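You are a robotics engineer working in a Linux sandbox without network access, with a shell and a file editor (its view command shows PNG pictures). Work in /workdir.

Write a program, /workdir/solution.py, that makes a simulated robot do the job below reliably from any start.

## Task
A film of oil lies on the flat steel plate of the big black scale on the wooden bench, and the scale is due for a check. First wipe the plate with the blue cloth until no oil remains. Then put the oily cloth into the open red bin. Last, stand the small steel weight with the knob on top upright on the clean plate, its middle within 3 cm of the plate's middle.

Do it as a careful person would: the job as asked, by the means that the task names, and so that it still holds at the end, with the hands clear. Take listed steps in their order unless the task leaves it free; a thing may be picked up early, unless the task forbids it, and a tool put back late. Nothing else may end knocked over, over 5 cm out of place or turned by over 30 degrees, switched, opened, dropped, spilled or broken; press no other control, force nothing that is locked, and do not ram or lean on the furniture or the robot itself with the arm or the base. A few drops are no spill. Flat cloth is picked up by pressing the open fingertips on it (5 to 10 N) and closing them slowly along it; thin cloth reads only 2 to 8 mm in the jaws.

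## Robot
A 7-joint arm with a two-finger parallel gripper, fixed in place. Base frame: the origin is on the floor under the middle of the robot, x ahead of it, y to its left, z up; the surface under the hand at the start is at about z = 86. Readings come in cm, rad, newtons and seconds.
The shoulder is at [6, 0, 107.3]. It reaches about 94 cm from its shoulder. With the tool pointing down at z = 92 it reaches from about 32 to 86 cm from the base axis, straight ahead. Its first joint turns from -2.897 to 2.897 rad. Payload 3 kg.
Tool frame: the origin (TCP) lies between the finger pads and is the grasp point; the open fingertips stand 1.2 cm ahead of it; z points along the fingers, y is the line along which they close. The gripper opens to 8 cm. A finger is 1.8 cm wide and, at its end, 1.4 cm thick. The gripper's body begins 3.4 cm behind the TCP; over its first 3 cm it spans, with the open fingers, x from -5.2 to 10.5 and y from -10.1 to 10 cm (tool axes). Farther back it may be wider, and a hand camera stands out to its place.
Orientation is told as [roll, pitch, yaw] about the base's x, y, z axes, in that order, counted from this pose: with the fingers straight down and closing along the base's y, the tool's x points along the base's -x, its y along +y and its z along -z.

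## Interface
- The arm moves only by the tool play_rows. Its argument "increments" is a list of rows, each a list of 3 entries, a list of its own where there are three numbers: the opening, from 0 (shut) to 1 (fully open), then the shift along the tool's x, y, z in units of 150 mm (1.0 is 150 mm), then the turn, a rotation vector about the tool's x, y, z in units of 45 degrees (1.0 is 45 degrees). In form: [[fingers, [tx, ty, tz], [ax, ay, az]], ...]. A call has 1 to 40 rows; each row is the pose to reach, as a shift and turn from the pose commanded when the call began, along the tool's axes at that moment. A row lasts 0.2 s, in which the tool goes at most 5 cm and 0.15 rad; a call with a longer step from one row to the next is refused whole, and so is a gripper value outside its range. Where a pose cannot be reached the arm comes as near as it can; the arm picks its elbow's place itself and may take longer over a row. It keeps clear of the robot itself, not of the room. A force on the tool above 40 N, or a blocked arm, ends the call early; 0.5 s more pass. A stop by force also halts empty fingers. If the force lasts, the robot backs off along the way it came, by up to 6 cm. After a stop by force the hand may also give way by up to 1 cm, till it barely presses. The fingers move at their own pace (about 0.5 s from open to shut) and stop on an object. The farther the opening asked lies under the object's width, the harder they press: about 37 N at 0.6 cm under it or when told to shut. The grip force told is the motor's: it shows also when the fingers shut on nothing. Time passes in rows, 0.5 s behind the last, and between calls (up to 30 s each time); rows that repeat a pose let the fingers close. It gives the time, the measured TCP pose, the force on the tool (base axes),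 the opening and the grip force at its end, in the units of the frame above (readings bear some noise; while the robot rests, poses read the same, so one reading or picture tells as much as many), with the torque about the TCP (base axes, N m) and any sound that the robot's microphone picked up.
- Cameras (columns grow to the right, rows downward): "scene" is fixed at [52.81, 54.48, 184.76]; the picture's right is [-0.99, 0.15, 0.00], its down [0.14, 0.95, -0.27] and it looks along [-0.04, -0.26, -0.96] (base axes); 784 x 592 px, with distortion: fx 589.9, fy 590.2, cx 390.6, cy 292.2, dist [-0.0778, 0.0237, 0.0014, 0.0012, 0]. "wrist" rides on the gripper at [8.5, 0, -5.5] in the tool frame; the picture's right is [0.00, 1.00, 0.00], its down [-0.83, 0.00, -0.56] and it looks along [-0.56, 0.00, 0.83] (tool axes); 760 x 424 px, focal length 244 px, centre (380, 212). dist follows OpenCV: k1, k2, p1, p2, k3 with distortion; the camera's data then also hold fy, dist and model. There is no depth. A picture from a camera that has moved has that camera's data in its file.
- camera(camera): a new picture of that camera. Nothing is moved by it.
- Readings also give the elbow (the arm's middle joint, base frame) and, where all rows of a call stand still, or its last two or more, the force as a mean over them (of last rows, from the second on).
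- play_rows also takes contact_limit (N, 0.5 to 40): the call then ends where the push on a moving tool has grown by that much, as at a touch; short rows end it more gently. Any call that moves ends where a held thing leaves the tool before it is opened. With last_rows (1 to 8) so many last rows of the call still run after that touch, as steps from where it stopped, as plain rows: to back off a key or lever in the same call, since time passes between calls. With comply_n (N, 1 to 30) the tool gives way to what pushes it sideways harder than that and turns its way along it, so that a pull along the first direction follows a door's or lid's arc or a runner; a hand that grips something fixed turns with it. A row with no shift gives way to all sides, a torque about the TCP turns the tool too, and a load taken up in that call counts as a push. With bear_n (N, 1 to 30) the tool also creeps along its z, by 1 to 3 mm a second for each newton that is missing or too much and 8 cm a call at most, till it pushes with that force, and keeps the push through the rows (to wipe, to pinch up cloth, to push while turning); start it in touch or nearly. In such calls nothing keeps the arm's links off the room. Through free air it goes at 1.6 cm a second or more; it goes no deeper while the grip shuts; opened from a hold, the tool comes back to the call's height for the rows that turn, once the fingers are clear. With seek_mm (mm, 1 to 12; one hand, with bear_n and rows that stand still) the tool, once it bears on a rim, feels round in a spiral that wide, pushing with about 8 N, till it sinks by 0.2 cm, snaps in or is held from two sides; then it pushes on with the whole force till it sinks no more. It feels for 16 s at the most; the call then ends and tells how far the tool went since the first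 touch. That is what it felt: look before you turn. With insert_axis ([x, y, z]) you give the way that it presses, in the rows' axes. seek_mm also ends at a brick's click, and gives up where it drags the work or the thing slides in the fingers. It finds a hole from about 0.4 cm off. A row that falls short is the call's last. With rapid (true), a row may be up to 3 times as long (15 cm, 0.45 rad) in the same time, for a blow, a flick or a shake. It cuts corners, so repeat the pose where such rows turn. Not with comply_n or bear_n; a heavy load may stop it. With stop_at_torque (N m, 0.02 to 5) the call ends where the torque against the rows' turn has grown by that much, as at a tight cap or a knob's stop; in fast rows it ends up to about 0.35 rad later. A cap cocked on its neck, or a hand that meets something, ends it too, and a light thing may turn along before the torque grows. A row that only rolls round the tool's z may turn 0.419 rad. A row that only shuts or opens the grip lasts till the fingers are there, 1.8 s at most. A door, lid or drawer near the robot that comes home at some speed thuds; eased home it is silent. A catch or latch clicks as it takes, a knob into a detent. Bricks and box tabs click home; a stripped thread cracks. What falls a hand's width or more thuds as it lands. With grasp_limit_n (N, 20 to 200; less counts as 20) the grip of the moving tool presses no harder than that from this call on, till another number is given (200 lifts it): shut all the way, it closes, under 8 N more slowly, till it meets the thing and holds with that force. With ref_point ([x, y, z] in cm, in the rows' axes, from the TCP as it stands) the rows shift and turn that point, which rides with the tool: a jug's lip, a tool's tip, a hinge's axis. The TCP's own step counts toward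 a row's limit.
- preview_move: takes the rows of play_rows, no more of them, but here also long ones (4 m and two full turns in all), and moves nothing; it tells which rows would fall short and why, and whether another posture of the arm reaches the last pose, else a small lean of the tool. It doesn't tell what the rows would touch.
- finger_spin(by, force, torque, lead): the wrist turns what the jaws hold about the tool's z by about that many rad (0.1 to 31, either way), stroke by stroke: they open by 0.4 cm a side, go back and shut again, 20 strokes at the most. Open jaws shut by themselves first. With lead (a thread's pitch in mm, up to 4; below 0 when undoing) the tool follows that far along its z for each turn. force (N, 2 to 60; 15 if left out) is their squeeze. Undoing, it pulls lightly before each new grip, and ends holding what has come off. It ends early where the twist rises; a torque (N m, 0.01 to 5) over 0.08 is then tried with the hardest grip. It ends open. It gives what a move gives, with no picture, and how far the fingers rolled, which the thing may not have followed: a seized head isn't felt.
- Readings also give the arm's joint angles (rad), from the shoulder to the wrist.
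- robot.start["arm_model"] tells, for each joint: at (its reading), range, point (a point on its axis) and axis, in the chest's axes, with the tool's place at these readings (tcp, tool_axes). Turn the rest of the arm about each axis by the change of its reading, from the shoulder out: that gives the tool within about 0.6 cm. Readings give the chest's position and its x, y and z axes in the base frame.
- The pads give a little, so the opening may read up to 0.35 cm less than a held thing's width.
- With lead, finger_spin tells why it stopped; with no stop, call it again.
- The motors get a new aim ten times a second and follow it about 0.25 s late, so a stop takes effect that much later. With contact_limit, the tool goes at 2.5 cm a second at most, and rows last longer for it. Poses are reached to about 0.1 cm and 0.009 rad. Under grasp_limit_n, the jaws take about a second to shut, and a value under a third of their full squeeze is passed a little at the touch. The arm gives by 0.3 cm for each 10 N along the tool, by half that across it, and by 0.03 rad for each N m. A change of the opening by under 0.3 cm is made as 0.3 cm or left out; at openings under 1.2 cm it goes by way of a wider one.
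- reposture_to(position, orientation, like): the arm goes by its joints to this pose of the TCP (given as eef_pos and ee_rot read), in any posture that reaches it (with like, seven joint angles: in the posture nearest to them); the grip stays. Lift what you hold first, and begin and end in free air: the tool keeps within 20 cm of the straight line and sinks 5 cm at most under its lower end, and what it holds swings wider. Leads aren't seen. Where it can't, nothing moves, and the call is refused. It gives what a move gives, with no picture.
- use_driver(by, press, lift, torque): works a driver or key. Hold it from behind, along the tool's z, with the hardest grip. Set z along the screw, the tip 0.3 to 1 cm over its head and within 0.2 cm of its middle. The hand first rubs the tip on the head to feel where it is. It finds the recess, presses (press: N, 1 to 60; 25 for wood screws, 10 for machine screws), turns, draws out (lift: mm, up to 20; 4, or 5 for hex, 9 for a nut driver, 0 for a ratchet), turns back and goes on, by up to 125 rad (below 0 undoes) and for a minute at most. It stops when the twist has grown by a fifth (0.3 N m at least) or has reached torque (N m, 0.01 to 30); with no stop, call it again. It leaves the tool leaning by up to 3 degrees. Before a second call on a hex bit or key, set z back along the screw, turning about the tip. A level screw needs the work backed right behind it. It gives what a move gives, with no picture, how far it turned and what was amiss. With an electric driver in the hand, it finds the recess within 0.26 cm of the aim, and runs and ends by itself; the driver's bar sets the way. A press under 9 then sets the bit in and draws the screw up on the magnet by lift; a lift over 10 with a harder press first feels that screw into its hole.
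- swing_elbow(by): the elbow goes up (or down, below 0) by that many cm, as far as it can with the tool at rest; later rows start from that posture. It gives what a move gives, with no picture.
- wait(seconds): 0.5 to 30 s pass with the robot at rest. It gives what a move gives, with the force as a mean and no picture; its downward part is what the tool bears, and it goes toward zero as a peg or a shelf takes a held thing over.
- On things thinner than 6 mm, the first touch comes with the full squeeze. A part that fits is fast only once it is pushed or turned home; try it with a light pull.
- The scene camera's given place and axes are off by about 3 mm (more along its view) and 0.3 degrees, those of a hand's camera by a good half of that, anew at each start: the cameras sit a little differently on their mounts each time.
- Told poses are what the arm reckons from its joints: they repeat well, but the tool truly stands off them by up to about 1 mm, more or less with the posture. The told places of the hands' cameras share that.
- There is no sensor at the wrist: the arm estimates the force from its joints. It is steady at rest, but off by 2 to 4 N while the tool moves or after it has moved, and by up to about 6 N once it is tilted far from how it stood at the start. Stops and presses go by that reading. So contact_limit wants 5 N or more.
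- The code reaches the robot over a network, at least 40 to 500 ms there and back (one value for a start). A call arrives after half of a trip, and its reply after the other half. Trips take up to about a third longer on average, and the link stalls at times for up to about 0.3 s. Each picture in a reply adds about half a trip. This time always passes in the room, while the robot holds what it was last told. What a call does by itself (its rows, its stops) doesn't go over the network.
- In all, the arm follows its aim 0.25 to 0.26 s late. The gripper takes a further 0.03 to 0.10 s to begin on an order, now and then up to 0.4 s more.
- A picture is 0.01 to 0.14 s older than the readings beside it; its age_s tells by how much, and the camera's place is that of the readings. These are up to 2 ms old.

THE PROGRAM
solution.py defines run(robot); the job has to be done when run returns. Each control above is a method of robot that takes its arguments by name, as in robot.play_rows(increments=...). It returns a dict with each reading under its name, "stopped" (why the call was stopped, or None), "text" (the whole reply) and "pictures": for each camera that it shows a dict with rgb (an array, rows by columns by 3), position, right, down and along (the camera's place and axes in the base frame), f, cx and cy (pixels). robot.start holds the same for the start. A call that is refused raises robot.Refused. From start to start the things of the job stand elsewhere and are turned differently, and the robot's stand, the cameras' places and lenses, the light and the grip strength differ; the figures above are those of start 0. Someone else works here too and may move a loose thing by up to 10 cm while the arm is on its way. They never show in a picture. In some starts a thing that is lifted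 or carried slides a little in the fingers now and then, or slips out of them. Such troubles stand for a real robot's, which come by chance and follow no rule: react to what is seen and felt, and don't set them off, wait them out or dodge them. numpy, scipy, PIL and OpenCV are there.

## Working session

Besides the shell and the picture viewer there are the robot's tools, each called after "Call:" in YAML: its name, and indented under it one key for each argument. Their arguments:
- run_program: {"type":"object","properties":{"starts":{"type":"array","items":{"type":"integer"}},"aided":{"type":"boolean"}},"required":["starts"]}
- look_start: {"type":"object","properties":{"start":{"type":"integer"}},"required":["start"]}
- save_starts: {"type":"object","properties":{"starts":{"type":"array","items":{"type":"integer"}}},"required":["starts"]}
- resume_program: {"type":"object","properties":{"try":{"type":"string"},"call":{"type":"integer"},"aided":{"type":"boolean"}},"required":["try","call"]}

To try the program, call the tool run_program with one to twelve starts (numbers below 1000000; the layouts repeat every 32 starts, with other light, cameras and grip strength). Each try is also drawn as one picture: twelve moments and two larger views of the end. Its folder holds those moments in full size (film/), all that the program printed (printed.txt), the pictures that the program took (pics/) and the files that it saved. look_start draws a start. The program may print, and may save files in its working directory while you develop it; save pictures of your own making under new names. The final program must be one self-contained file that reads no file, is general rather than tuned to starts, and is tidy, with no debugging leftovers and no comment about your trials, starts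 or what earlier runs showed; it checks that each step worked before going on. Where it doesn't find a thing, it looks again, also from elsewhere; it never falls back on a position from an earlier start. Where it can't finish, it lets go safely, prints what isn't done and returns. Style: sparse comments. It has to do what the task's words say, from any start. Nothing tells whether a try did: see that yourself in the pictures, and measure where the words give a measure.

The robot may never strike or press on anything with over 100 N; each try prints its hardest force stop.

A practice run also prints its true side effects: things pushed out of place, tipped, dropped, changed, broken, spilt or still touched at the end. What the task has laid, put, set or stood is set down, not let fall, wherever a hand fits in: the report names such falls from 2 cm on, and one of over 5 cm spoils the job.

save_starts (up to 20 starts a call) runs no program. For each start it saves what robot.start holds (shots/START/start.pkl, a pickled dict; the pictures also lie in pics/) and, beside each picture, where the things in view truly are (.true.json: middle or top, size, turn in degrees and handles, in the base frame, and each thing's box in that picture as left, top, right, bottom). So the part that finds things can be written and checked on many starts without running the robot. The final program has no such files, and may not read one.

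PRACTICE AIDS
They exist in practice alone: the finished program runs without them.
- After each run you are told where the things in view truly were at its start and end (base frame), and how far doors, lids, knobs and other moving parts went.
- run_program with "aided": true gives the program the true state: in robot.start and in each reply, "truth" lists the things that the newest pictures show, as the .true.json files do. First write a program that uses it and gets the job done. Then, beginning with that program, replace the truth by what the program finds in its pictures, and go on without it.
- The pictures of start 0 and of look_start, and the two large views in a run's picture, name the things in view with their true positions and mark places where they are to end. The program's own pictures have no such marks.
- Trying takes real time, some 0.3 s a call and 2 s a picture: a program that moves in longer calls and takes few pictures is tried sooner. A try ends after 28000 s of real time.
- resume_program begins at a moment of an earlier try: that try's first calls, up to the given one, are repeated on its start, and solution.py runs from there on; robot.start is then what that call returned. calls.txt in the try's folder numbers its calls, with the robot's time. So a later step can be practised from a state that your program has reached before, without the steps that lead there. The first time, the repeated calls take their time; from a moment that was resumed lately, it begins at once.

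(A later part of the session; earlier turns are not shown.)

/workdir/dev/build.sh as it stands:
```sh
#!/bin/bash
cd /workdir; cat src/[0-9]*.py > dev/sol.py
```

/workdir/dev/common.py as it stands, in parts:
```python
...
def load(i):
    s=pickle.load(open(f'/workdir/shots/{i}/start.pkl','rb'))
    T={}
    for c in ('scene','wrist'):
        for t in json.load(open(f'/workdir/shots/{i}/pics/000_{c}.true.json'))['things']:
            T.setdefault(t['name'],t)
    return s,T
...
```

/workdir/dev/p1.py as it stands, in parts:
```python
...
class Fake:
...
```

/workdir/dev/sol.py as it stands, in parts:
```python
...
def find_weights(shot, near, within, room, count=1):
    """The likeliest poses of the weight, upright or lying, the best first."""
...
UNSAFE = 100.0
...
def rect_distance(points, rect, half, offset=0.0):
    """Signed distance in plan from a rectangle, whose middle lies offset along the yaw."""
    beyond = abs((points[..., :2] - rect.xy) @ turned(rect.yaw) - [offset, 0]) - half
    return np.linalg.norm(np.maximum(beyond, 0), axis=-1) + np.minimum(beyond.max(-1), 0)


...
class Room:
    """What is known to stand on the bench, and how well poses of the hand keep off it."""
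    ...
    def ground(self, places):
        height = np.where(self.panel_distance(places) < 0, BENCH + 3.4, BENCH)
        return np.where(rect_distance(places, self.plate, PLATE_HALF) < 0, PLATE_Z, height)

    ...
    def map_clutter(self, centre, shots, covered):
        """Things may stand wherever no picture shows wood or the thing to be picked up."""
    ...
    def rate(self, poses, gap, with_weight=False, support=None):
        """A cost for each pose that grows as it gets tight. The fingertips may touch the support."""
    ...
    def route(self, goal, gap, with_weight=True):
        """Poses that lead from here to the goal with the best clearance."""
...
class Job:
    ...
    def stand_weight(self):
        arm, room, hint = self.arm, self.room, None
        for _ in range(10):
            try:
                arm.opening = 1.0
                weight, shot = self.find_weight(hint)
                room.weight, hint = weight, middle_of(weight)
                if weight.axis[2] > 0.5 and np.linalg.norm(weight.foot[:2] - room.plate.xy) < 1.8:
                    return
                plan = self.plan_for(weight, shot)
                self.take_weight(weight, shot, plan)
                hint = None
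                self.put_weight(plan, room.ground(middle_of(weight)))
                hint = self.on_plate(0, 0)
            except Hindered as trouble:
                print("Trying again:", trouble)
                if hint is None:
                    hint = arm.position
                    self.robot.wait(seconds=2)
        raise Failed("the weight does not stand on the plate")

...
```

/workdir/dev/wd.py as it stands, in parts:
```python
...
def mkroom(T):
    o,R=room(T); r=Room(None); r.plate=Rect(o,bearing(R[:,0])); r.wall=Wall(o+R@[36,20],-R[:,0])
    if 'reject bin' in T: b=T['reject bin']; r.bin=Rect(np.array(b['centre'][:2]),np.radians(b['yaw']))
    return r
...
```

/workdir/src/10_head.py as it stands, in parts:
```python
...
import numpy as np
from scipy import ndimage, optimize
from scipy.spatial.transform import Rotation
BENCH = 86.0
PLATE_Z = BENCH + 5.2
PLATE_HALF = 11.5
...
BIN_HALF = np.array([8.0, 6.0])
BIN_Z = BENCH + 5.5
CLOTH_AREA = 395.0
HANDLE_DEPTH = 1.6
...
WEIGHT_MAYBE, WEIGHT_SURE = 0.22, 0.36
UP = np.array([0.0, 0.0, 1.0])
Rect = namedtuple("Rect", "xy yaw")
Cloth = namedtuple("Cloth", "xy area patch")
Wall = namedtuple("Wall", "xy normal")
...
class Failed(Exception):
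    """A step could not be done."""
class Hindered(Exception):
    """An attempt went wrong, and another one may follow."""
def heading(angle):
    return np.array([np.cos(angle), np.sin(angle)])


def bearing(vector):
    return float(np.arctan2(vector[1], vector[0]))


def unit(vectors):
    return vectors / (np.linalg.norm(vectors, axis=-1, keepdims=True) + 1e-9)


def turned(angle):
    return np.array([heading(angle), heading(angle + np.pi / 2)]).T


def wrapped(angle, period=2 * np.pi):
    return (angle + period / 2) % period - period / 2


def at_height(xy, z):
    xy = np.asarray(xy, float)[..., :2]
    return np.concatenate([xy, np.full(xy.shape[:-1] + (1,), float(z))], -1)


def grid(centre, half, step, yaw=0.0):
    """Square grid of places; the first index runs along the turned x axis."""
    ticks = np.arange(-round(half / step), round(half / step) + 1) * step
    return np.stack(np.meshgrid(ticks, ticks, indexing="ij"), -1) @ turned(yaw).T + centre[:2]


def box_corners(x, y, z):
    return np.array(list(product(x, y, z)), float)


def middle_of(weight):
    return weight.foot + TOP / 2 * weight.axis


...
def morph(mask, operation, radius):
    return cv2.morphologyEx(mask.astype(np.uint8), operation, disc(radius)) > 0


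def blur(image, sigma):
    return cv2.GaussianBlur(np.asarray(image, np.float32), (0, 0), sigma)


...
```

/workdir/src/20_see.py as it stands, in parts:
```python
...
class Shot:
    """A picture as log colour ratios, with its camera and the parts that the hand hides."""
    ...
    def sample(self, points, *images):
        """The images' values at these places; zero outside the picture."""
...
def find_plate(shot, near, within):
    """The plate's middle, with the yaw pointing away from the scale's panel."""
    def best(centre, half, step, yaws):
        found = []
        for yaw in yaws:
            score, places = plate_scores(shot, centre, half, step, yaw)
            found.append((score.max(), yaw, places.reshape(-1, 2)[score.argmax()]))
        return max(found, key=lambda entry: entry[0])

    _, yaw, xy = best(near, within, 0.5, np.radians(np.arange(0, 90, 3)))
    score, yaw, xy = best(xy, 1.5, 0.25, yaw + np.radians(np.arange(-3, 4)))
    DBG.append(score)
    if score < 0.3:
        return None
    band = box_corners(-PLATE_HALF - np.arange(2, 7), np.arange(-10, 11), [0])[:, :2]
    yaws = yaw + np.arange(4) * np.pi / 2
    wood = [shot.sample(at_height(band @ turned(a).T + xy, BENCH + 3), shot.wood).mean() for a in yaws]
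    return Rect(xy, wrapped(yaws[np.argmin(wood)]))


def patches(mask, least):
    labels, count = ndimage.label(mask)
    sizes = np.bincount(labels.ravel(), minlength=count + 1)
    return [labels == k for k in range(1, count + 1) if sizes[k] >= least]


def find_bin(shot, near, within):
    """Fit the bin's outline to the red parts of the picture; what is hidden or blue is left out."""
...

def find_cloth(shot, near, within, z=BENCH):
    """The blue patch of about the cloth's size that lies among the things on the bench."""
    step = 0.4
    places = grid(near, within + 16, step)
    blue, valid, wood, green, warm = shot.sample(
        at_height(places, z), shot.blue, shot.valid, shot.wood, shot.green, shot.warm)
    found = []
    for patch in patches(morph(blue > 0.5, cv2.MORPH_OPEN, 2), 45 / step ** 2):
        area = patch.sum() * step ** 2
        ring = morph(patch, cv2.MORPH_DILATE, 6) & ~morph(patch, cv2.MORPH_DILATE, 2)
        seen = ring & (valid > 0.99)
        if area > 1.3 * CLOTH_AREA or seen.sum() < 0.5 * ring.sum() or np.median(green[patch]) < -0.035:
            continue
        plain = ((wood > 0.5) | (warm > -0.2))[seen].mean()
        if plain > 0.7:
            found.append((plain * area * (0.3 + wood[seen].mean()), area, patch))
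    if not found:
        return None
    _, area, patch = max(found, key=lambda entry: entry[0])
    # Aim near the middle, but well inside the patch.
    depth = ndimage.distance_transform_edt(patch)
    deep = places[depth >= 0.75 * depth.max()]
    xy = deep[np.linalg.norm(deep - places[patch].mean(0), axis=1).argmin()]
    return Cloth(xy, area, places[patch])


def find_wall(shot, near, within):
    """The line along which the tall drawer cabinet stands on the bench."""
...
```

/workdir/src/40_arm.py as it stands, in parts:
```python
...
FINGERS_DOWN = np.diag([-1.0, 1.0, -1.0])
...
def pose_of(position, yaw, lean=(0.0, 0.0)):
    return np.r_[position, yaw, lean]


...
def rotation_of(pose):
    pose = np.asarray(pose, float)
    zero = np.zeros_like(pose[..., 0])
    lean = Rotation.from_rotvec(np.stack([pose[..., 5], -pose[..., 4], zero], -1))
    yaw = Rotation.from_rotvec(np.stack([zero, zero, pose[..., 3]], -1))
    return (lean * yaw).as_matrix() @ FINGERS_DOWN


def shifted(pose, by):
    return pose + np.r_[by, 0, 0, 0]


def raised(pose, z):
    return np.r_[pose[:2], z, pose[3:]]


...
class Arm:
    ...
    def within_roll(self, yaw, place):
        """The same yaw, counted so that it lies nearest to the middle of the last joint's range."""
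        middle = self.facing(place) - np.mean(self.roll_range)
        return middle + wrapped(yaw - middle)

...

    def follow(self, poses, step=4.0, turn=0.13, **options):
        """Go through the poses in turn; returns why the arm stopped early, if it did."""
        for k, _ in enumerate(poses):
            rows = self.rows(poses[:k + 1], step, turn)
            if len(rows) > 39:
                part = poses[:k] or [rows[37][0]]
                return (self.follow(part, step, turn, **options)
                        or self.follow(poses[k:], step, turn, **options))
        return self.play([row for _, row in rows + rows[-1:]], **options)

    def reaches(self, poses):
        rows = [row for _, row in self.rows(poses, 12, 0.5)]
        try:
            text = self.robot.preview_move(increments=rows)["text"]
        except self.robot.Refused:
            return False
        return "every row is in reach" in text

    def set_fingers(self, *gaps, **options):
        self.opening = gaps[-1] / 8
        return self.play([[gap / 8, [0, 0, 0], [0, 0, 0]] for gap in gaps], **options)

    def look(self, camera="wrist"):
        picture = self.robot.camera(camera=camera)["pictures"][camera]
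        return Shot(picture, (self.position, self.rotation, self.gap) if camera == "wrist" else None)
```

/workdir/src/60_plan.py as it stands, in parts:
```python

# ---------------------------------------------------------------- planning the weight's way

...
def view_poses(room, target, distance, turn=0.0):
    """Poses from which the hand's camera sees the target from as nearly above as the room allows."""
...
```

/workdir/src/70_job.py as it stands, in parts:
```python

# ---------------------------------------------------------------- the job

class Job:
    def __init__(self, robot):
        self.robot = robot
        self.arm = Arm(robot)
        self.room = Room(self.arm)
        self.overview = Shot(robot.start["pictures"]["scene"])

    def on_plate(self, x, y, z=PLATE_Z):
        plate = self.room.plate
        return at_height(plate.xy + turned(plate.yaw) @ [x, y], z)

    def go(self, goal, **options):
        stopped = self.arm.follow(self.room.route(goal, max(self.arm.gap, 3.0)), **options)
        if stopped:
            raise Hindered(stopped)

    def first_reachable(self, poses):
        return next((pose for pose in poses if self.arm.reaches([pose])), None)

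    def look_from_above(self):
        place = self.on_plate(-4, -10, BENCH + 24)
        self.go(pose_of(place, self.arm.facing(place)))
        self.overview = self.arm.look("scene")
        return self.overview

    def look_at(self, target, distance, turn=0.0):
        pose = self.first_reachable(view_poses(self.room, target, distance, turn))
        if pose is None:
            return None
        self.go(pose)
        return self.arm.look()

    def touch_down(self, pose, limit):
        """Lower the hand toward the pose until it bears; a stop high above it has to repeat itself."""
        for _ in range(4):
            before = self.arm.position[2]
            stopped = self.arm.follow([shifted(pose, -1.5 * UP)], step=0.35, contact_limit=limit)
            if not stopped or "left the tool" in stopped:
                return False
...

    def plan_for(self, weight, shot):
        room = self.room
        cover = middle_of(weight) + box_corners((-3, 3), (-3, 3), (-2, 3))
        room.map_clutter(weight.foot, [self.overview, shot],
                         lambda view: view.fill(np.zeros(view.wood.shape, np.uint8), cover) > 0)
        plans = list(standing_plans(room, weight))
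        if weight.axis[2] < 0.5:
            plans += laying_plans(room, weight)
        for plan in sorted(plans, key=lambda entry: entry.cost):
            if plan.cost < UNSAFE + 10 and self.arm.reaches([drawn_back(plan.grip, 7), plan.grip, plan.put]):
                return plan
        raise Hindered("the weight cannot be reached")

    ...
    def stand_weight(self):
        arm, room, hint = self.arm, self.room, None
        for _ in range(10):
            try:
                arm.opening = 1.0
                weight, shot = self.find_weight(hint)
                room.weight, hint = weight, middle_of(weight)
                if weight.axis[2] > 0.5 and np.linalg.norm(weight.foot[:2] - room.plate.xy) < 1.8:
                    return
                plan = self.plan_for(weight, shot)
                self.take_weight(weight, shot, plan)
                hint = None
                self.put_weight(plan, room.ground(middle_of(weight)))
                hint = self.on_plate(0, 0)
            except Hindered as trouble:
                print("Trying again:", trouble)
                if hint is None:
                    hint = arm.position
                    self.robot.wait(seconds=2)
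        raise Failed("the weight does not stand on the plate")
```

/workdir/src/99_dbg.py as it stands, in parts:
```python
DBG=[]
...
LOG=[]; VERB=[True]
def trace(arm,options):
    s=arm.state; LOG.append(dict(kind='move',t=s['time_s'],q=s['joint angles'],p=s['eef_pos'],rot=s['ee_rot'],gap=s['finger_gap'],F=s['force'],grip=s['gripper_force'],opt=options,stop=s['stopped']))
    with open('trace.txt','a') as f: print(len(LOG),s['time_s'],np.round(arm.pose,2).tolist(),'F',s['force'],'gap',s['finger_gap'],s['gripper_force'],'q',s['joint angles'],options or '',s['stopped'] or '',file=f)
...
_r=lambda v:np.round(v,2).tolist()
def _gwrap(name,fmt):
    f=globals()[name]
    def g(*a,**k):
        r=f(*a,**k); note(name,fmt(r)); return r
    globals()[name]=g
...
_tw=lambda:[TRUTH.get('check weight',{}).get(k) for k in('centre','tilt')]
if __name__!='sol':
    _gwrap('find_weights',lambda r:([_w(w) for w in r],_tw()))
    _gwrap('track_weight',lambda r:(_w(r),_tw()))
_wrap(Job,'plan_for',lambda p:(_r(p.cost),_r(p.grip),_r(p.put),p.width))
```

View /workdir/out/a.png

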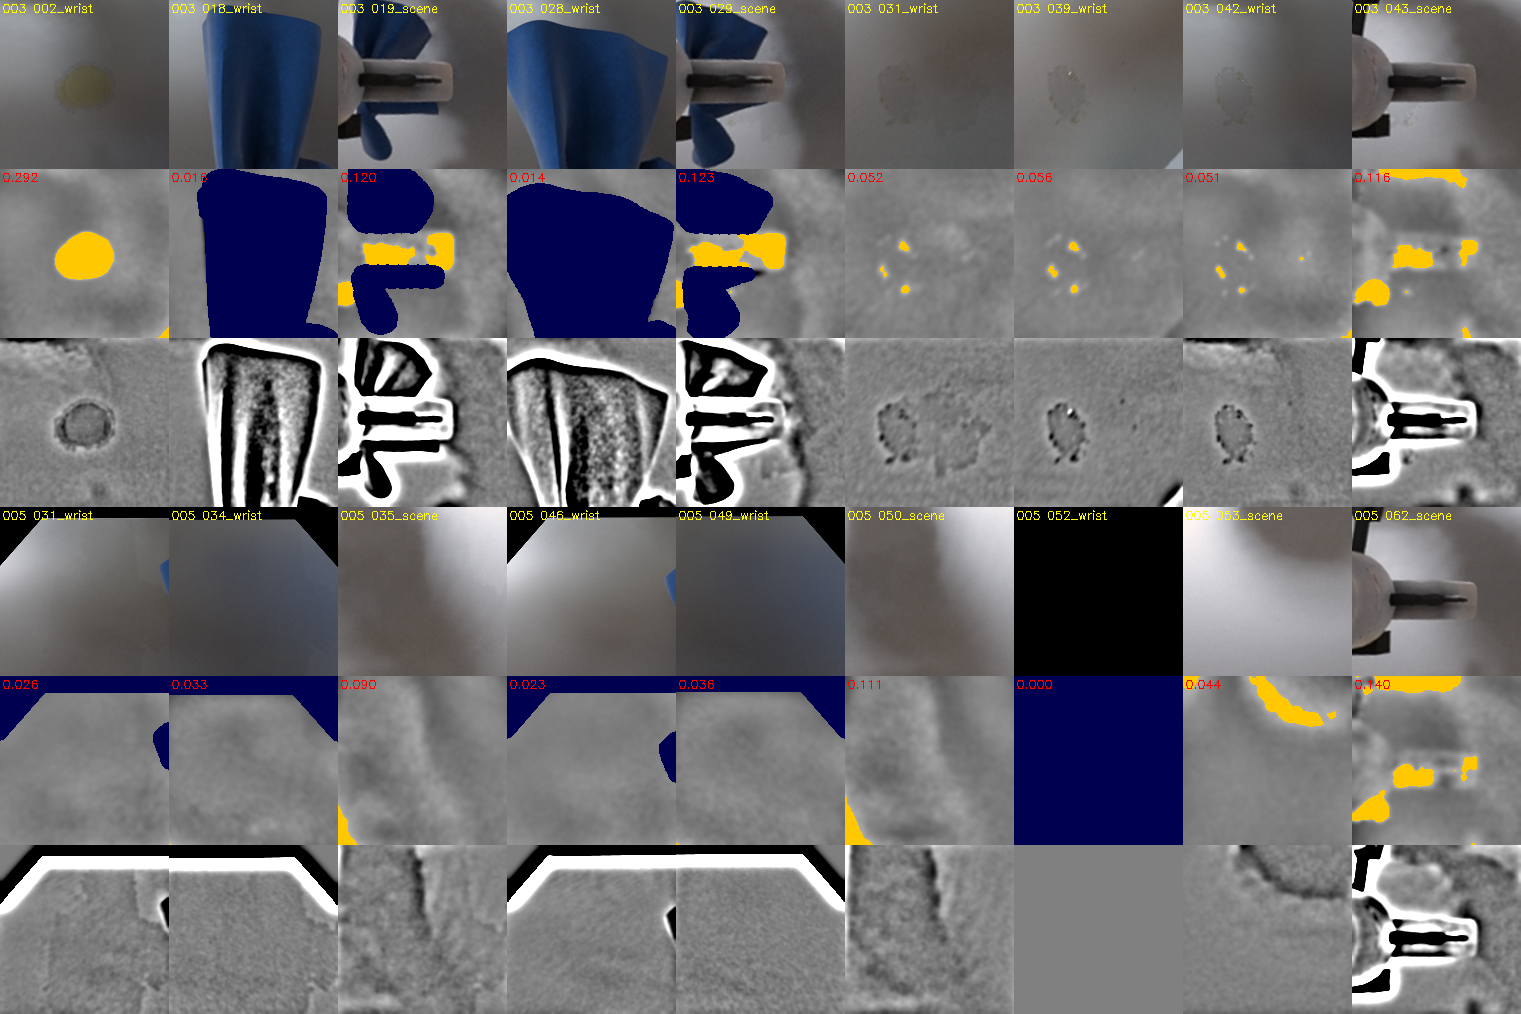

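```bash
cd /workdir && cat > src/35_oil.py <<'E'


def find_oil(shots, plate):
    """Places on the plate that are yellower than the bare steel in every picture that shows them."""
    places = grid(plate.xy, PLATE_HALF - 1.0, 0.125, plate.yaw)
    x, y = np.meshgrid(*[np.linspace(-1, 1, len(places))] * 2)
    terms = np.stack([x ** i * y ** j for i in range(4) for j in range(4 - i)], -1)
    oily, shown = np.ones(x.shape, bool), np.zeros(x.shape, bool)
    for shot in shots:
        warm, green, seen = shot.sample(at_height(places, PLATE_Z), shot.warm, shot.green,
                                        shot.valid & (shot.warm > shot.wood_warm - 0.9))
        steel = seen = morph(seen > 0.99, cv2.MORPH_ERODE, 6)
        if seen.mean() < 0.2:
            continue
        yellow = blur(warm / 2 + green, 2)
        for _ in range(5):
            yellow = yellow - terms @ np.linalg.lstsq(terms[steel][::7], yellow[steel][::7], rcond=None)[0]
            steel = seen & (yellow < np.median(yellow[seen]) + 0.02)
        oily &= morph(seen & (yellow > 0.035), cv2.MORPH_DILATE, 3) | ~seen
        shown |= seen
    return places[oily & shown] if shown.mean() > 0.7 else None
E
python - <<'E'
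p='/workdir/src/20_see.py'; s=open(p).read()
a=s.index("    DBG.append(score)"); b=s.index("def patches")
s=s[:a]+'''    band = box_corners(-PLATE_HALF - np.arange(2, 7), np.arange(-10, 11), [0])[:, :2]
    yaws = yaw + np.arange(4) * np.pi / 2
    wood, valid = np.mean([shot.sample(at_height(band @ turned(a).T + xy, BENCH + 3), shot.wood, shot.valid)
                           for a in yaws], -1).T
    if score < 0.3 or wood.sum() < 0.25 * valid.sum():
        return None
    return Rect(xy, wrapped(yaws[np.argmax(valid - wood)]))


'''+s[b:]
s=s.replace('''def find_cloth(shot, near, within, z=BENCH):''','''def find_cloth(shot, near, within, room):''')
s=s.replace("        at_height(places, z), shot.blue,","        np.dstack([places, room.ground(places)]), shot.blue,")
s=s.replace('''    # Aim near the middle, but well inside the patch.
    depth = ndimage.distance_transform_edt(patch)
    deep = places[depth >= 0.75 * depth.max()]
    xy = deep[np.linalg.norm(deep - places[patch].mean(0), axis=1).argmin()]
    return Cloth(xy, area, places[patch])
''','''    return Cloth(places[patch].mean(0), places[patch], step * ndimage.distance_transform_edt(patch)[patch])
''')
s=s.replace("_, area, patch = max(found","_, patch = max(found").replace("wood[seen].mean()), area, patch))","wood[seen].mean()), patch))")
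open(p,'w').write(s)
p='/workdir/src/10_head.py'; s=open(p).read()
s=s.replace('"Cloth", "xy area patch"','"Cloth", "xy places depth"').replace("CLOTH_AREA = 395.0","CLOTH_AREA = 400.0\nCARRY_Z = BENCH + 21.0")
open(p,'w').write(s)
p='/workdir/src/40_arm.py'; s=open(p).read()
s=s.replace('''    def set_fingers''','''    def swing_to(self, pose):
        """Go there by the joints, into a posture with the elbow upright."""
        facing = self.facing(pose)
        self.state = self.robot.reposture_to(
            position=pose[:3].tolist(), like=[facing, -0.4, 0.0, 2.3, 0.0, 1.3, facing - pose[3]],
            orientation=Rotation.from_matrix(rotation_of(pose) @ FINGERS_DOWN).as_euler("xyz").tolist())
        trace(self, "swing")

    def set_fingers''')
s=s.replace("def follow(self, poses, step=4.0","def follow(self, poses, step=3.0")
open(p,'w').write(s)
p='/workdir/src/60_plan.py'; s=open(p).read()
s=s.replace("# ---------------------------------------------------------------- planning the weight's way","# ---------------------------------------------------------------- planning")
s+='''

def pinch_poses(room, cloth):
    """Pinches near the cloth's middle with both fingertips on it, at one level; as (pose, gap)."""
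    outside = np.ones(len(cloth.places), bool)
    if room.bin:
        outside = rect_distance(cloth.places, room.bin, BIN_HALF) > 1.0
    if not outside.any():
        return []
    middle = cloth.places[outside].mean(0)
    off = np.linalg.norm(cloth.places - middle, axis=1)
    spots = cloth.places[np.r_[off.argmin(), np.flatnonzero(outside & (cloth.depth > 1.0))[::25]]]
    cells = spatial.cKDTree(cloth.places)
    poses = np.array([pose_of(np.r_[xy, room.ground(xy) + 1.4], room.arm.facing(xy) + turn)
                      for xy, turn in product(spots, np.radians(np.arange(-90, 90, 15)))])
    found = []
    for gap in (8.0, 5.0):
        tips = poses[:, None, :2] + (gap / 2 + 0.7) * np.array([[-1], [1]]) * heading(poses[:, 3] + np.pi / 2).T[:, None]
        level = (abs(room.ground(tips) + 1.4 - poses[:, 2:3]) < 0.1).all(1) & (abs(poses[:, 2] - BENCH - 4.8) > 0.1)
        costs = (room.rate(poses, gap, True, poses[:, 2] - 1.4) + 0.3 * np.linalg.norm(poses[:, :2] - middle, axis=1)
                 + cells.query(tips)[0].sum(1) + 0.2 * (8 - gap) + UNSAFE * ~level)
        found += [(costs[k], poses[k], gap) for k in np.argsort(costs)[:5] if costs[k] < UNSAFE]
    return [entry[1:] for entry in sorted(found, key=lambda entry: entry[0])]


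def drop_poses(room):
    """Poses deep in the bin, with the hanging cloth's width along it.

    Far from the scale the hand leans, which keeps the forearm away from what stands beyond the bench.
    """
    away = room.bin.xy - room.plate.xy
    lean = np.arcsin(np.clip((np.linalg.norm(away) - 24) / 35, 0, 0.5)) * unit(away)
    poses, costs = [], []
    for side, skew, z in product((0, np.pi), (0, -0.2, 0.2), np.arange(BENCH + 3.5, BENCH + 10, 0.5)):
        yaw = room.arm.within_roll(room.bin.yaw + side + skew, room.bin.xy)
        poses.append(pose_of(at_height(room.bin.xy - 1.5 * lean, z), yaw, lean))
        costs.append(0.25 * (z - BENCH) + 5 * skew ** 2 + 0.3 * (yaw - room.arm.facing(room.bin.xy)) ** 2)
    costs = costs + room.rate(poses, 2.8)
    return [poses[k] for k in np.argsort(costs)[:10] if costs[k] < UNSAFE]
'''
open(p,'w').write(s)
p='/workdir/src/10_head.py'; s=open(p).read()
s=s.replace("import ndimage, optimize","import ndimage, optimize, spatial")
open(p,'w').write(s)

p='/workdir/src/70_job.py'; s=open(p).read()
tail=s[s.index("    def plan_for"):]
head='''

# ---------------------------------------------------------------- the job

class Job:
    def __init__(self, robot):
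        self.robot = robot
        self.arm = Arm(robot)
        self.room = Room(self.arm)
        self.overview = Shot(robot.start["pictures"]["scene"])
        self.cloth_xy = None

    def on_plate(self, x, y, z=PLATE_Z):
        plate = self.room.plate
        return at_height(plate.xy + turned(plate.yaw) @ [x, y], z)

    def over_plate(self, x, y, z):
        place = self.on_plate(x, y, z)
        return pose_of(place, self.arm.within_roll(self.room.plate.yaw, place))

    def go(self, goal, **options):
        stopped = self.arm.follow(self.room.route(goal, max(self.arm.gap, 3.0)), **options)
        if stopped:
            raise Hindered(stopped)

    def first_reachable(self, poses):
        return next((pose for pose in poses if self.arm.reaches([pose])), None)

    def touch_down(self, pose, limit):
        """Lower the hand toward the pose until it bears; a stop high above it has to repeat itself."""
        for _ in range(4):
            before = self.arm.position[2]
            stopped = self.arm.follow([shifted(pose, -1.5 * UP)], step=0.35, contact_limit=limit)
            if not stopped or "left the tool" in stopped:
                return False
            if self.arm.position[2] < pose[2] + 0.4 or before - self.arm.position[2] < 0.35:
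                return True
        return False

    # ------------------------------------------------------------ looking

    def survey(self):
        arm, room = self.arm, self.room
        for _ in range(4):
            room.plate = find_plate(self.overview, arm.shoulder, 80)
            if room.plate:
                break
            pose = arm.pose
            pose[:2], pose[3] = turned(-0.45) @ (pose[:2] - arm.shoulder[:2]) + arm.shoulder[:2], pose[3] - 0.45
            arm.swing_to(pose)
            self.overview = arm.look("scene")
        else:
            raise Failed("the scale was not found")
        room.bin = find_bin(self.overview, room.plate.xy, 50)
        room.wall = find_wall(self.overview, room.plate.xy, 60)
        cloth = find_cloth(self.overview, room.plate.xy, 45, room)
        self.cloth_xy = cloth and cloth.xy
        arm.swing_to(self.over_plate(-2, 0, BENCH + 26))
        shot = arm.look()
        self.update_plate(shot)
        self.update_wall(shot, room.plate.xy)

    def update_plate(self, shot):
        old, plate = self.room.plate, find_plate(shot, self.room.plate.xy, 12)
        if plate:
            self.room.plate = Rect(plate.xy, old.yaw + wrapped(plate.yaw - old.yaw, np.pi / 2))

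    def update_wall(self, shot, near):
        wall, old = find_wall(shot, near, 45), self.room.wall
        if wall and (old is None or old.normal @ wall.normal > 0.99 and abs((wall.xy - old.xy) @ old.normal) < 3):
            self.room.wall = wall

    def look_from_above(self):
        self.go(self.over_plate(0, -8, BENCH + 24))
        self.overview = self.arm.look("scene")
        return self.overview

    def look_at(self, place, distance, turn):
        room = self.room
        target = at_height(place, room.ground(place[:2]) + 2)
        known = room.wall
        # Where the cabinet has not been seen, it may stand right behind the target.
        room.wall = known or Wall(target[:2] + 3 * heading(room.plate.yaw), -heading(room.plate.yaw))
        try:
            pose = self.first_reachable(view_poses(room, target, distance, turn))
            if pose is None:
                return None
            self.go(pose)
        finally:
            room.wall = known
        shot = self.arm.look()
        self.update_wall(shot, place)
        return shot

    def search(self, hint, from_above, close_up, distance):
        """Look with the hand's camera at the hint, then where the scene camera suggests, then all over.

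        close_up(shot, place) gives the thing, its place and whether it is sure, or nothing.
        """
        def places():
            if hint is not None:
                yield hint
            yield from from_above(self.look_from_above())
            for x, y in ((24, 22), (24, 0), (20, 40), (4, 28), (0, 0), (4, -22)):
                yield self.on_plate(x, y)

        self.arm.opening = 1.0
        for turn in (0.0, 0.8):
            for place in places():
                for _ in range(2):
                    shot = self.look_at(place, distance, turn)
                    found = shot and close_up(shot, place)
                    if not found:
                        break
                    thing, seen_at, sure = found
                    if sure and np.linalg.norm(seen_at[:2] - place[:2]) < 5:
                        return thing, shot
                    place = seen_at
        return None, None

    # ------------------------------------------------------------ the cloth

    def find_cloth(self):
        def from_above(shot):
            cloth = find_cloth(shot, self.room.plate.xy, 45, self.room)
            return [cloth.xy] if cloth else []

        def close_up(shot, place):
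            cloth = find_cloth(shot, place, 14, self.room)
            return cloth and (cloth, cloth.xy, True)

        cloth, shot = self.search(self.cloth_xy, from_above, close_up, 30)
        if cloth is None:
            raise Failed("the cloth was not found")
        self.cloth_xy = cloth.xy
        return cloth, shot

    def holds_cloth(self):
        return 0.12 < self.arm.gap < 2.5 and self.arm.opening == 0

    def take_cloth(self, cloth, shot):
        arm, room = self.arm, self.room
        room.map_clutter(cloth.xy, [self.overview, shot], lambda view: view.blue)
        pose, gap = next((entry for entry in pinch_poses(room, cloth) if arm.reaches(entry[:1])), (None, None))
        if pose is None:
            raise Hindered("the cloth cannot be reached")
        arm.opening = gap / 8
        self.go(shifted(pose, 10 * UP))
        near = arm.look()
        blue, valid = near.sample(np.c_[cloth.places, room.ground(cloth.places)], near.blue, near.valid)
        if blue.sum() < 0.8 * valid.sum():
            raise Hindered("the cloth is not where it was seen")
        arm.follow([shifted(pose, 3 * UP)], step=2.0)
        self.touch_down(pose, 6)
        arm.set_fingers(*[gap] * 4, bear_n=7)
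        arm.set_fingers(*np.linspace(gap, 0, 14), 0, 0, bear_n=7)
        arm.follow([raised(arm.pose, max(CARRY_Z, pose[2] + 16))], step=2.5)
        if not self.holds_cloth():
            raise Hindered("the cloth did not stay in the fingers")

    def with_cloth(self, action):
        """Do something with the cloth in hand, picking it up again if it gets lost."""
        for _ in range(6):
            try:
                if not self.holds_cloth():
                    self.take_cloth(*self.find_cloth())
                return action()
            except Hindered as trouble:
                print("Trying again:", trouble)
                self.cloth_xy = self.arm.position[:2]
                self.arm.follow([raised(self.arm.pose, max(CARRY_Z, self.arm.position[2]))], step=2.0)
        raise Failed("the cloth could not be handled")

    def oil_left(self):
        """Oily places on the plate, as seen past the hanging cloth from one side or both."""
        shots = []
        for side in (19, -19):
            self.go(self.over_plate(-2, side, CARRY_Z + 3))
            shots.append(self.arm.look())
            oil = find_oil(shots, self.room.plate)
            if oil is not None and not len(oil):
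                break
        return oil

    def wipe_round(self, centre):
        """Two crossed sets of strokes over a square of the plate."""
        arm = self.arm
        ticks = np.linspace(-6.5, 6.5, 6)
        strokes = np.array([(end * (-1) ** k, line) for k, line in enumerate(ticks) for end in (-6.5, 6.5)])
        path = np.clip(np.vstack([strokes, strokes[1:, ::-1] * [1, -1]]) + centre, -8.5, 8.5)
        self.go(self.over_plate(*path[0], CARRY_Z))
        self.go(self.over_plate(*path[0], PLATE_Z + 4.5))
        if not self.touch_down(self.over_plate(*path[0], PLATE_Z + 1.8), 6):
            raise Hindered("the cloth did not meet the plate")
        stopped = arm.follow([self.over_plate(*xy, arm.position[2]) for xy in path[1:]], step=1.8, bear_n=7)
        if stopped or not self.holds_cloth():
            raise Hindered(stopped or "the cloth slipped out")
        self.go(raised(arm.pose, CARRY_Z))

    def wipe_plate(self):
        centre = np.zeros(2)
        for _ in range(4):
            self.with_cloth(lambda: self.wipe_round(centre))
            oil = self.with_cloth(self.oil_left)
            if oil is not None:
                if not len(oil):
                    return
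                centre = np.clip((oil.mean(0) - self.room.plate.xy) @ turned(self.room.plate.yaw), -5, 5)
        print("Not certain: faint marks still show on the plate after four rounds of wiping.")

    def see_bin(self):
        """Find the bin with the hand's camera from between it and the scale, else with the scene camera."""
        arm, room = self.arm, self.room
        for attempt in range(4):
            if room.bin is None or attempt:
                room.bin = find_bin(self.look_from_above(), room.plate.xy, 50) or room.bin
            place = room.bin.xy if room.bin else self.on_plate(-12, 30 * (-1) ** attempt)[:2]
            way = bearing(place - room.plate.xy)
            yaw = arm.facing(place) + wrapped(way + np.pi / 2 - arm.facing(place), np.pi)
            self.go(pose_of(at_height(place - 16 * heading(way) + 3 * heading(yaw), CARRY_Z + 4), yaw))
            shot = arm.look()
            found = find_bin(shot, place, 16)
            room.bin = found or room.bin
            if room.bin and (attempt > 1 or found and np.linalg.norm(found.xy - place) < 4):
                return shot
        raise Failed("the bin was not found")

    def drop_cloth(self):
        arm = self.arm
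        self.see_bin()
        pose = self.first_reachable(drop_poses(self.room))
        if pose is None:
            raise Failed("the bin cannot be reached")
        beside = arm.pose
        stopped = (arm.follow([np.r_[beside[:2], CARRY_Z, pose[3:]], raised(pose, CARRY_Z)], step=2.0)
                   or arm.follow([raised(pose, BIN_Z + 6)], step=1.5))
        if stopped:
            raise Hindered(stopped)
        arm.follow([pose], step=0.6, contact_limit=10)
        arm.set_fingers(1.4, 2.8, 2.8, 2.8)
        arm.follow([raised(pose, BIN_Z + 7), raised(pose, BIN_Z + 10), np.r_[beside[:2], CARRY_Z, pose[3:]]], step=2.0)

    def cloth_outside(self):
        """The cloth, if part of it lies outside the bin."""
        room = self.room
        self.arm.opening = 1.0
        shot = self.see_bin()
        places = grid(room.bin.xy, 20, 0.25)
        beyond = rect_distance(places, room.bin, BIN_HALF)
        blue = morph(shot.sample(at_height(places, BIN_Z), shot.blue) > 0.5, cv2.MORPH_OPEN, 1)
        inside = [patch for patch in patches(blue, 100) if (beyond[patch] < 0).any()]
        return sum((beyond[patch] < 0).sum() for patch in inside) / 16, sum((beyond[patch] > 0.6).sum() for patch in inside) / 16

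    def bin_cloth(self):
        self.with_cloth(self.drop_cloth)
        print("in/out", self.cloth_outside())

    # ------------------------------------------------------------ the weight

    def find_weight(self, hint):
        def from_above(shot):
            return [middle_of(weight) for weight in find_weights(shot, self.on_plate(12, 14), 34, self.room, 3)]

        def close_up(shot, place):
            return next(((weight, middle_of(weight), weight.score > WEIGHT_SURE)
                         for weight in find_weights(shot, place, 14, self.room) if weight.score > WEIGHT_MAYBE), None)

        weight, shot = self.search(hint, from_above, close_up, 21)
        if weight is None:
            raise Failed("the weight was not found")
        return weight, shot

'''
tail=tail.replace("                arm.opening = 1.0\n","")
tail+='''
    def let_go(self):
        """Lower whatever is held onto what lies below it, open the fingers and rise."""
        arm = self.arm
        if arm.opening == 0 and arm.gap > 0.12:
            self.touch_down(raised(arm.pose, self.room.ground(arm.position) + 2.5), 6)
            arm.set_fingers(5.6, 5.6, 5.6)
        arm.follow([raised(arm.pose, max(CARRY_Z, arm.position[2]))], step=1.5)


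def run(robot):
    job = Job(robot)
    steps = [("finding the scale", job.survey), ("wiping the plate", job.wipe_plate),
             ("putting the cloth into the bin", job.bin_cloth), ("standing the weight on the plate", job.stand_weight)]
    for k, (_, step) in enumerate(steps):
        try:
            step()
        except (Failed, Hindered, robot.Refused) as trouble:
            print(f"Stopped: {trouble}. Not done: {'; '.join(name for name, _ in steps[k:])}.")
            job.let_go()
            return
    print("The plate is wiped, the cloth is in the bin and the weight stands on the plate.")
'''
open(p,'w').write(head+tail)
p='/workdir/src/99_dbg.py'; s=open(p).read()
s+='''if __name__!='sol':
    _gwrap('find_plate',lambda r:r and (_r(r.xy),_r(r.yaw)))
    _gwrap('find_bin',lambda r:r and (_r(r.xy),_r(r.yaw)))
    _gwrap('find_wall',lambda r:r and (_r(r.xy),_r(r.normal)))
    _gwrap('find_cloth',lambda r:r and (_r(r.xy),len(r.places)*.16))
    _gwrap('find_oil',lambda r:r if r is None else (len(r)/64,_r(r.mean(0)) if len(r) else ''))
_run=run
def run(robot):
    try: _run(robot)
    finally: pickle.dump(LOG,open('log.pkl','wb'))
'''
open(p,'w').write(s)
E
bash dev/build.sh; cd dev; cat > t3.py <<'E'
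from wd import *
from p1 import Fake
ids=sorted(int(p.split('/')[-1]) for p in glob.glob('/workdir/shots/*'))
for i in ids:
    s,T=load(i); o,R=room(T); sc=Shot(s['pictures']['scene']); p=find_plate(sc,np.array([6,0.]),80)
    if p is None or np.linalg.norm(p.xy-o)>1.1 or abs(wrapped(p.yaw-bearing(R[:,0])))>.04: print('plate',i,p and ((p.xy-o).round(1),p.yaw))
    if i<32 and 'reject bin' in T:
        r=mkroom(T); r.arm=Arm(Fake(s)); c=find_cloth(sc,o,45,r); d=drop_poses(r)[0]
        if c: r.map_clutter(c.xy,[sc],lambda v:v.blue); q,g=pinch_poses(r,c)[0]
        print(i,'bin',((r.bin.xy-o)@R).round().tolist(),round(np.degrees(wrapped(r.bin.yaw-r.plate.yaw,np.pi))),'drop z',d[2],'yaw',round(np.degrees(d[3]-r.plate.yaw)),'lean',round(np.degrees(np.linalg.norm(d[4:]))),'| pinch',c and (((q[:2]-o)@R).round(1).tolist(),round(np.degrees(q[3]-r.plate.yaw)),g))
E
python t3.py
```

```text
0 bin [-15.0, 27.0] 81 drop z 90.5 yaw 81 lean 11 | pinch ([6.8, 29.6], 32, 8.0)
1 bin [-14.0, 34.0] 27 drop z 92.0 yaw 27 lean 21 | pinch ([6.8, 29.6], 20, 8.0)
2 bin [-14.0, 35.0] -56 drop z 90.5 yaw 113 lean 23 | pinch ([6.8, 30.0], 41, 8.0)
3 bin [-15.0, 24.0] 70 drop z 90.5 yaw 70 lean 8 | pinch ([6.4, 29.6], 32, 8.0)
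4 bin [-14.0, 26.0] -57 drop z 90.0 yaw 123 lean 9 | pinch ([7.2, 30.0], 32, 8.0)
5 bin [-14.0, 29.0] 79 drop z 91.0 yaw 79 lean 13 | pinch ([7.2, 29.2], 31, 8.0)
6 bin [-16.0, 24.0] 85 drop z 90.5 yaw 85 lean 8 | pinch ([6.4, 29.6], 59, 8.0)
7 bin [-12.0, 31.0] -74 drop z 90.0 yaw 106 lean 15 | pinch ([7.2, 29.6], 31, 8.0)
8 bin [-13.0, 28.0] -87 drop z 90.5 yaw 93 lean 11 | pinch ([6.4, 29.6], 59, 8.0)
9 bin [-13.0, 30.0] 12 drop z 91.5 yaw 12 lean 14 | pinch ([6.8, 29.2], 32, 8.0)
10 bin [-13.0, 30.0] 78 drop z 91.0 yaw 78 lean 13 | pinch ([6.8, 30.0], 41, 8.0)
11 bin [-14.0, 30.0] -15 drop z 91.5 yaw -15 lean 15 | pinch ([6.4, 30.0], 32, 8.0)
12 bin [-12.0, 32.0] -88 drop z 90.5 yaw 92 lean 17 | pinch ([6.4, 30.0], 48, 8.0)
13 bin [-15.0, 30.0] 4 drop z 91.5 yaw 4 lean 17 | pinch ([6.4, 29.6], 32, 8.0)
14 bin [-13.0, 32.0] -82 drop z 90.5 yaw 98 lean 18 | pinch ([6.8, 30.0], 59, 8.0)
15 bin [-14.0, 35.0] 63 drop z 92.0 yaw 63 lean 23 | pinch ([6.8, 30.8], 33, 8.0)
16 bin [-13.0, 28.0] 76 drop z 90.5 yaw 76 lean 12 | pinch ([6.0, 30.4], 30, 8.0)
17 bin [-14.0, 25.0] -27 drop z 90.5 yaw -16 lean 8 | pinch ([6.4, 30.0], 59, 8.0)
18 bin [-14.0, 26.0] 61 drop z 90.5 yaw 61 lean 9 | pinch ([6.8, 29.6], 32, 8.0)
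19 bin [-15.0, 36.0] 85 drop z 91.5 yaw 85 lean 25 | pinch ([6.8, 29.2], 32, 8.0)
20 bin [-15.0, 23.0] 76 drop z 90.0 yaw 76 lean 5 | pinch ([6.8, 30.4], 32, 8.0)
21 bin [-12.0, 31.0] 81 drop z 91.0 yaw 81 lean 15 | pinch ([7.2, 29.6], 19, 8.0)
22 bin [-14.0, 23.0] 42 drop z 90.0 yaw 42 lean 5 | pinch ([6.8, 29.6], 32, 8.0)
23 bin [-15.0, 32.0] 4 drop z 92.0 yaw 4 lean 19 | pinch ([7.2, 30.0], 32, 8.0)
24 bin [-13.0, 33.0] -81 drop z 90.5 yaw 99 lean 19 | pinch ([6.8, 29.6], 59, 8.0)
25 bin [-15.0, 23.0] 21 drop z 90.0 yaw 21 lean 6 | pinch ([7.2, 28.8], 68, 8.0)
26 bin [-14.0, 27.0] -86 drop z 90.5 yaw 94 lean 11 | pinch ([6.5, 30.8], 14, 8.0)
27 bin [-17.0, 36.0] -86 drop z 91.5 yaw 94 lean 27 | pinch ([6.8, 30.0], 32, 8.0)
28 bin [-12.0, 32.0] 89 drop z 91.0 yaw 89 lean 17 | pinch ([6.8, 30.0], 59, 8.0)
29 bin [-13.0, 32.0] 73 drop z 91.5 yaw 73 lean 17 | pinch ([6.0, 29.6], 20, 8.0)
30 bin [-14.0, 32.0] -72 drop z 90.5 yaw 108 lean 18 | pinch ([7.2, 29.6], 32, 8.0)
31 bin [-14.0, 30.0] -46 drop z 90.5 yaw 123 lean 15 | pinch ([6.8, 29.2], 59, 8.0)
plate 35 None
plate 44 None
plate 55 (array([-0.9,  0.8]), np.float64(0.0))
```

```bash
cd /workdir && python - <<'E'
p='/workdir/src/70_job.py'; s=open(p).read()
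s=s.replace('''        self.update_wall(shot, room.plate.xy)

    def update_plate''','''        self.update_wall(shot, room.plate.xy)
        room.weight = next(iter(self.weights_from_above(self.overview, WEIGHT_SURE)), None)

    def weights_from_above(self, shot, least):
        return [weight for weight in find_weights(shot, self.on_plate(12, 14), 34, self.room, 3) if weight.score > least]

    def update_plate''')
s=s.replace("for weight in find_weights(shot, self.on_plate(12, 14), 34, self.room, 3)]","for weight in self.weights_from_above(shot, WEIGHT_MAYBE)]")
s=s.replace('''        arm, room, hint = self.arm, self.room, None
''','''        arm, room = self.arm, self.room
        self.overview = arm.look("scene")
        hint = room.weight and middle_of(room.weight)
''')
open(p,'w').write(s)
E
bash dev/build.sh; cp dev/sol.py solution.py; python -c "import solution"
```

```text
(no output)
```

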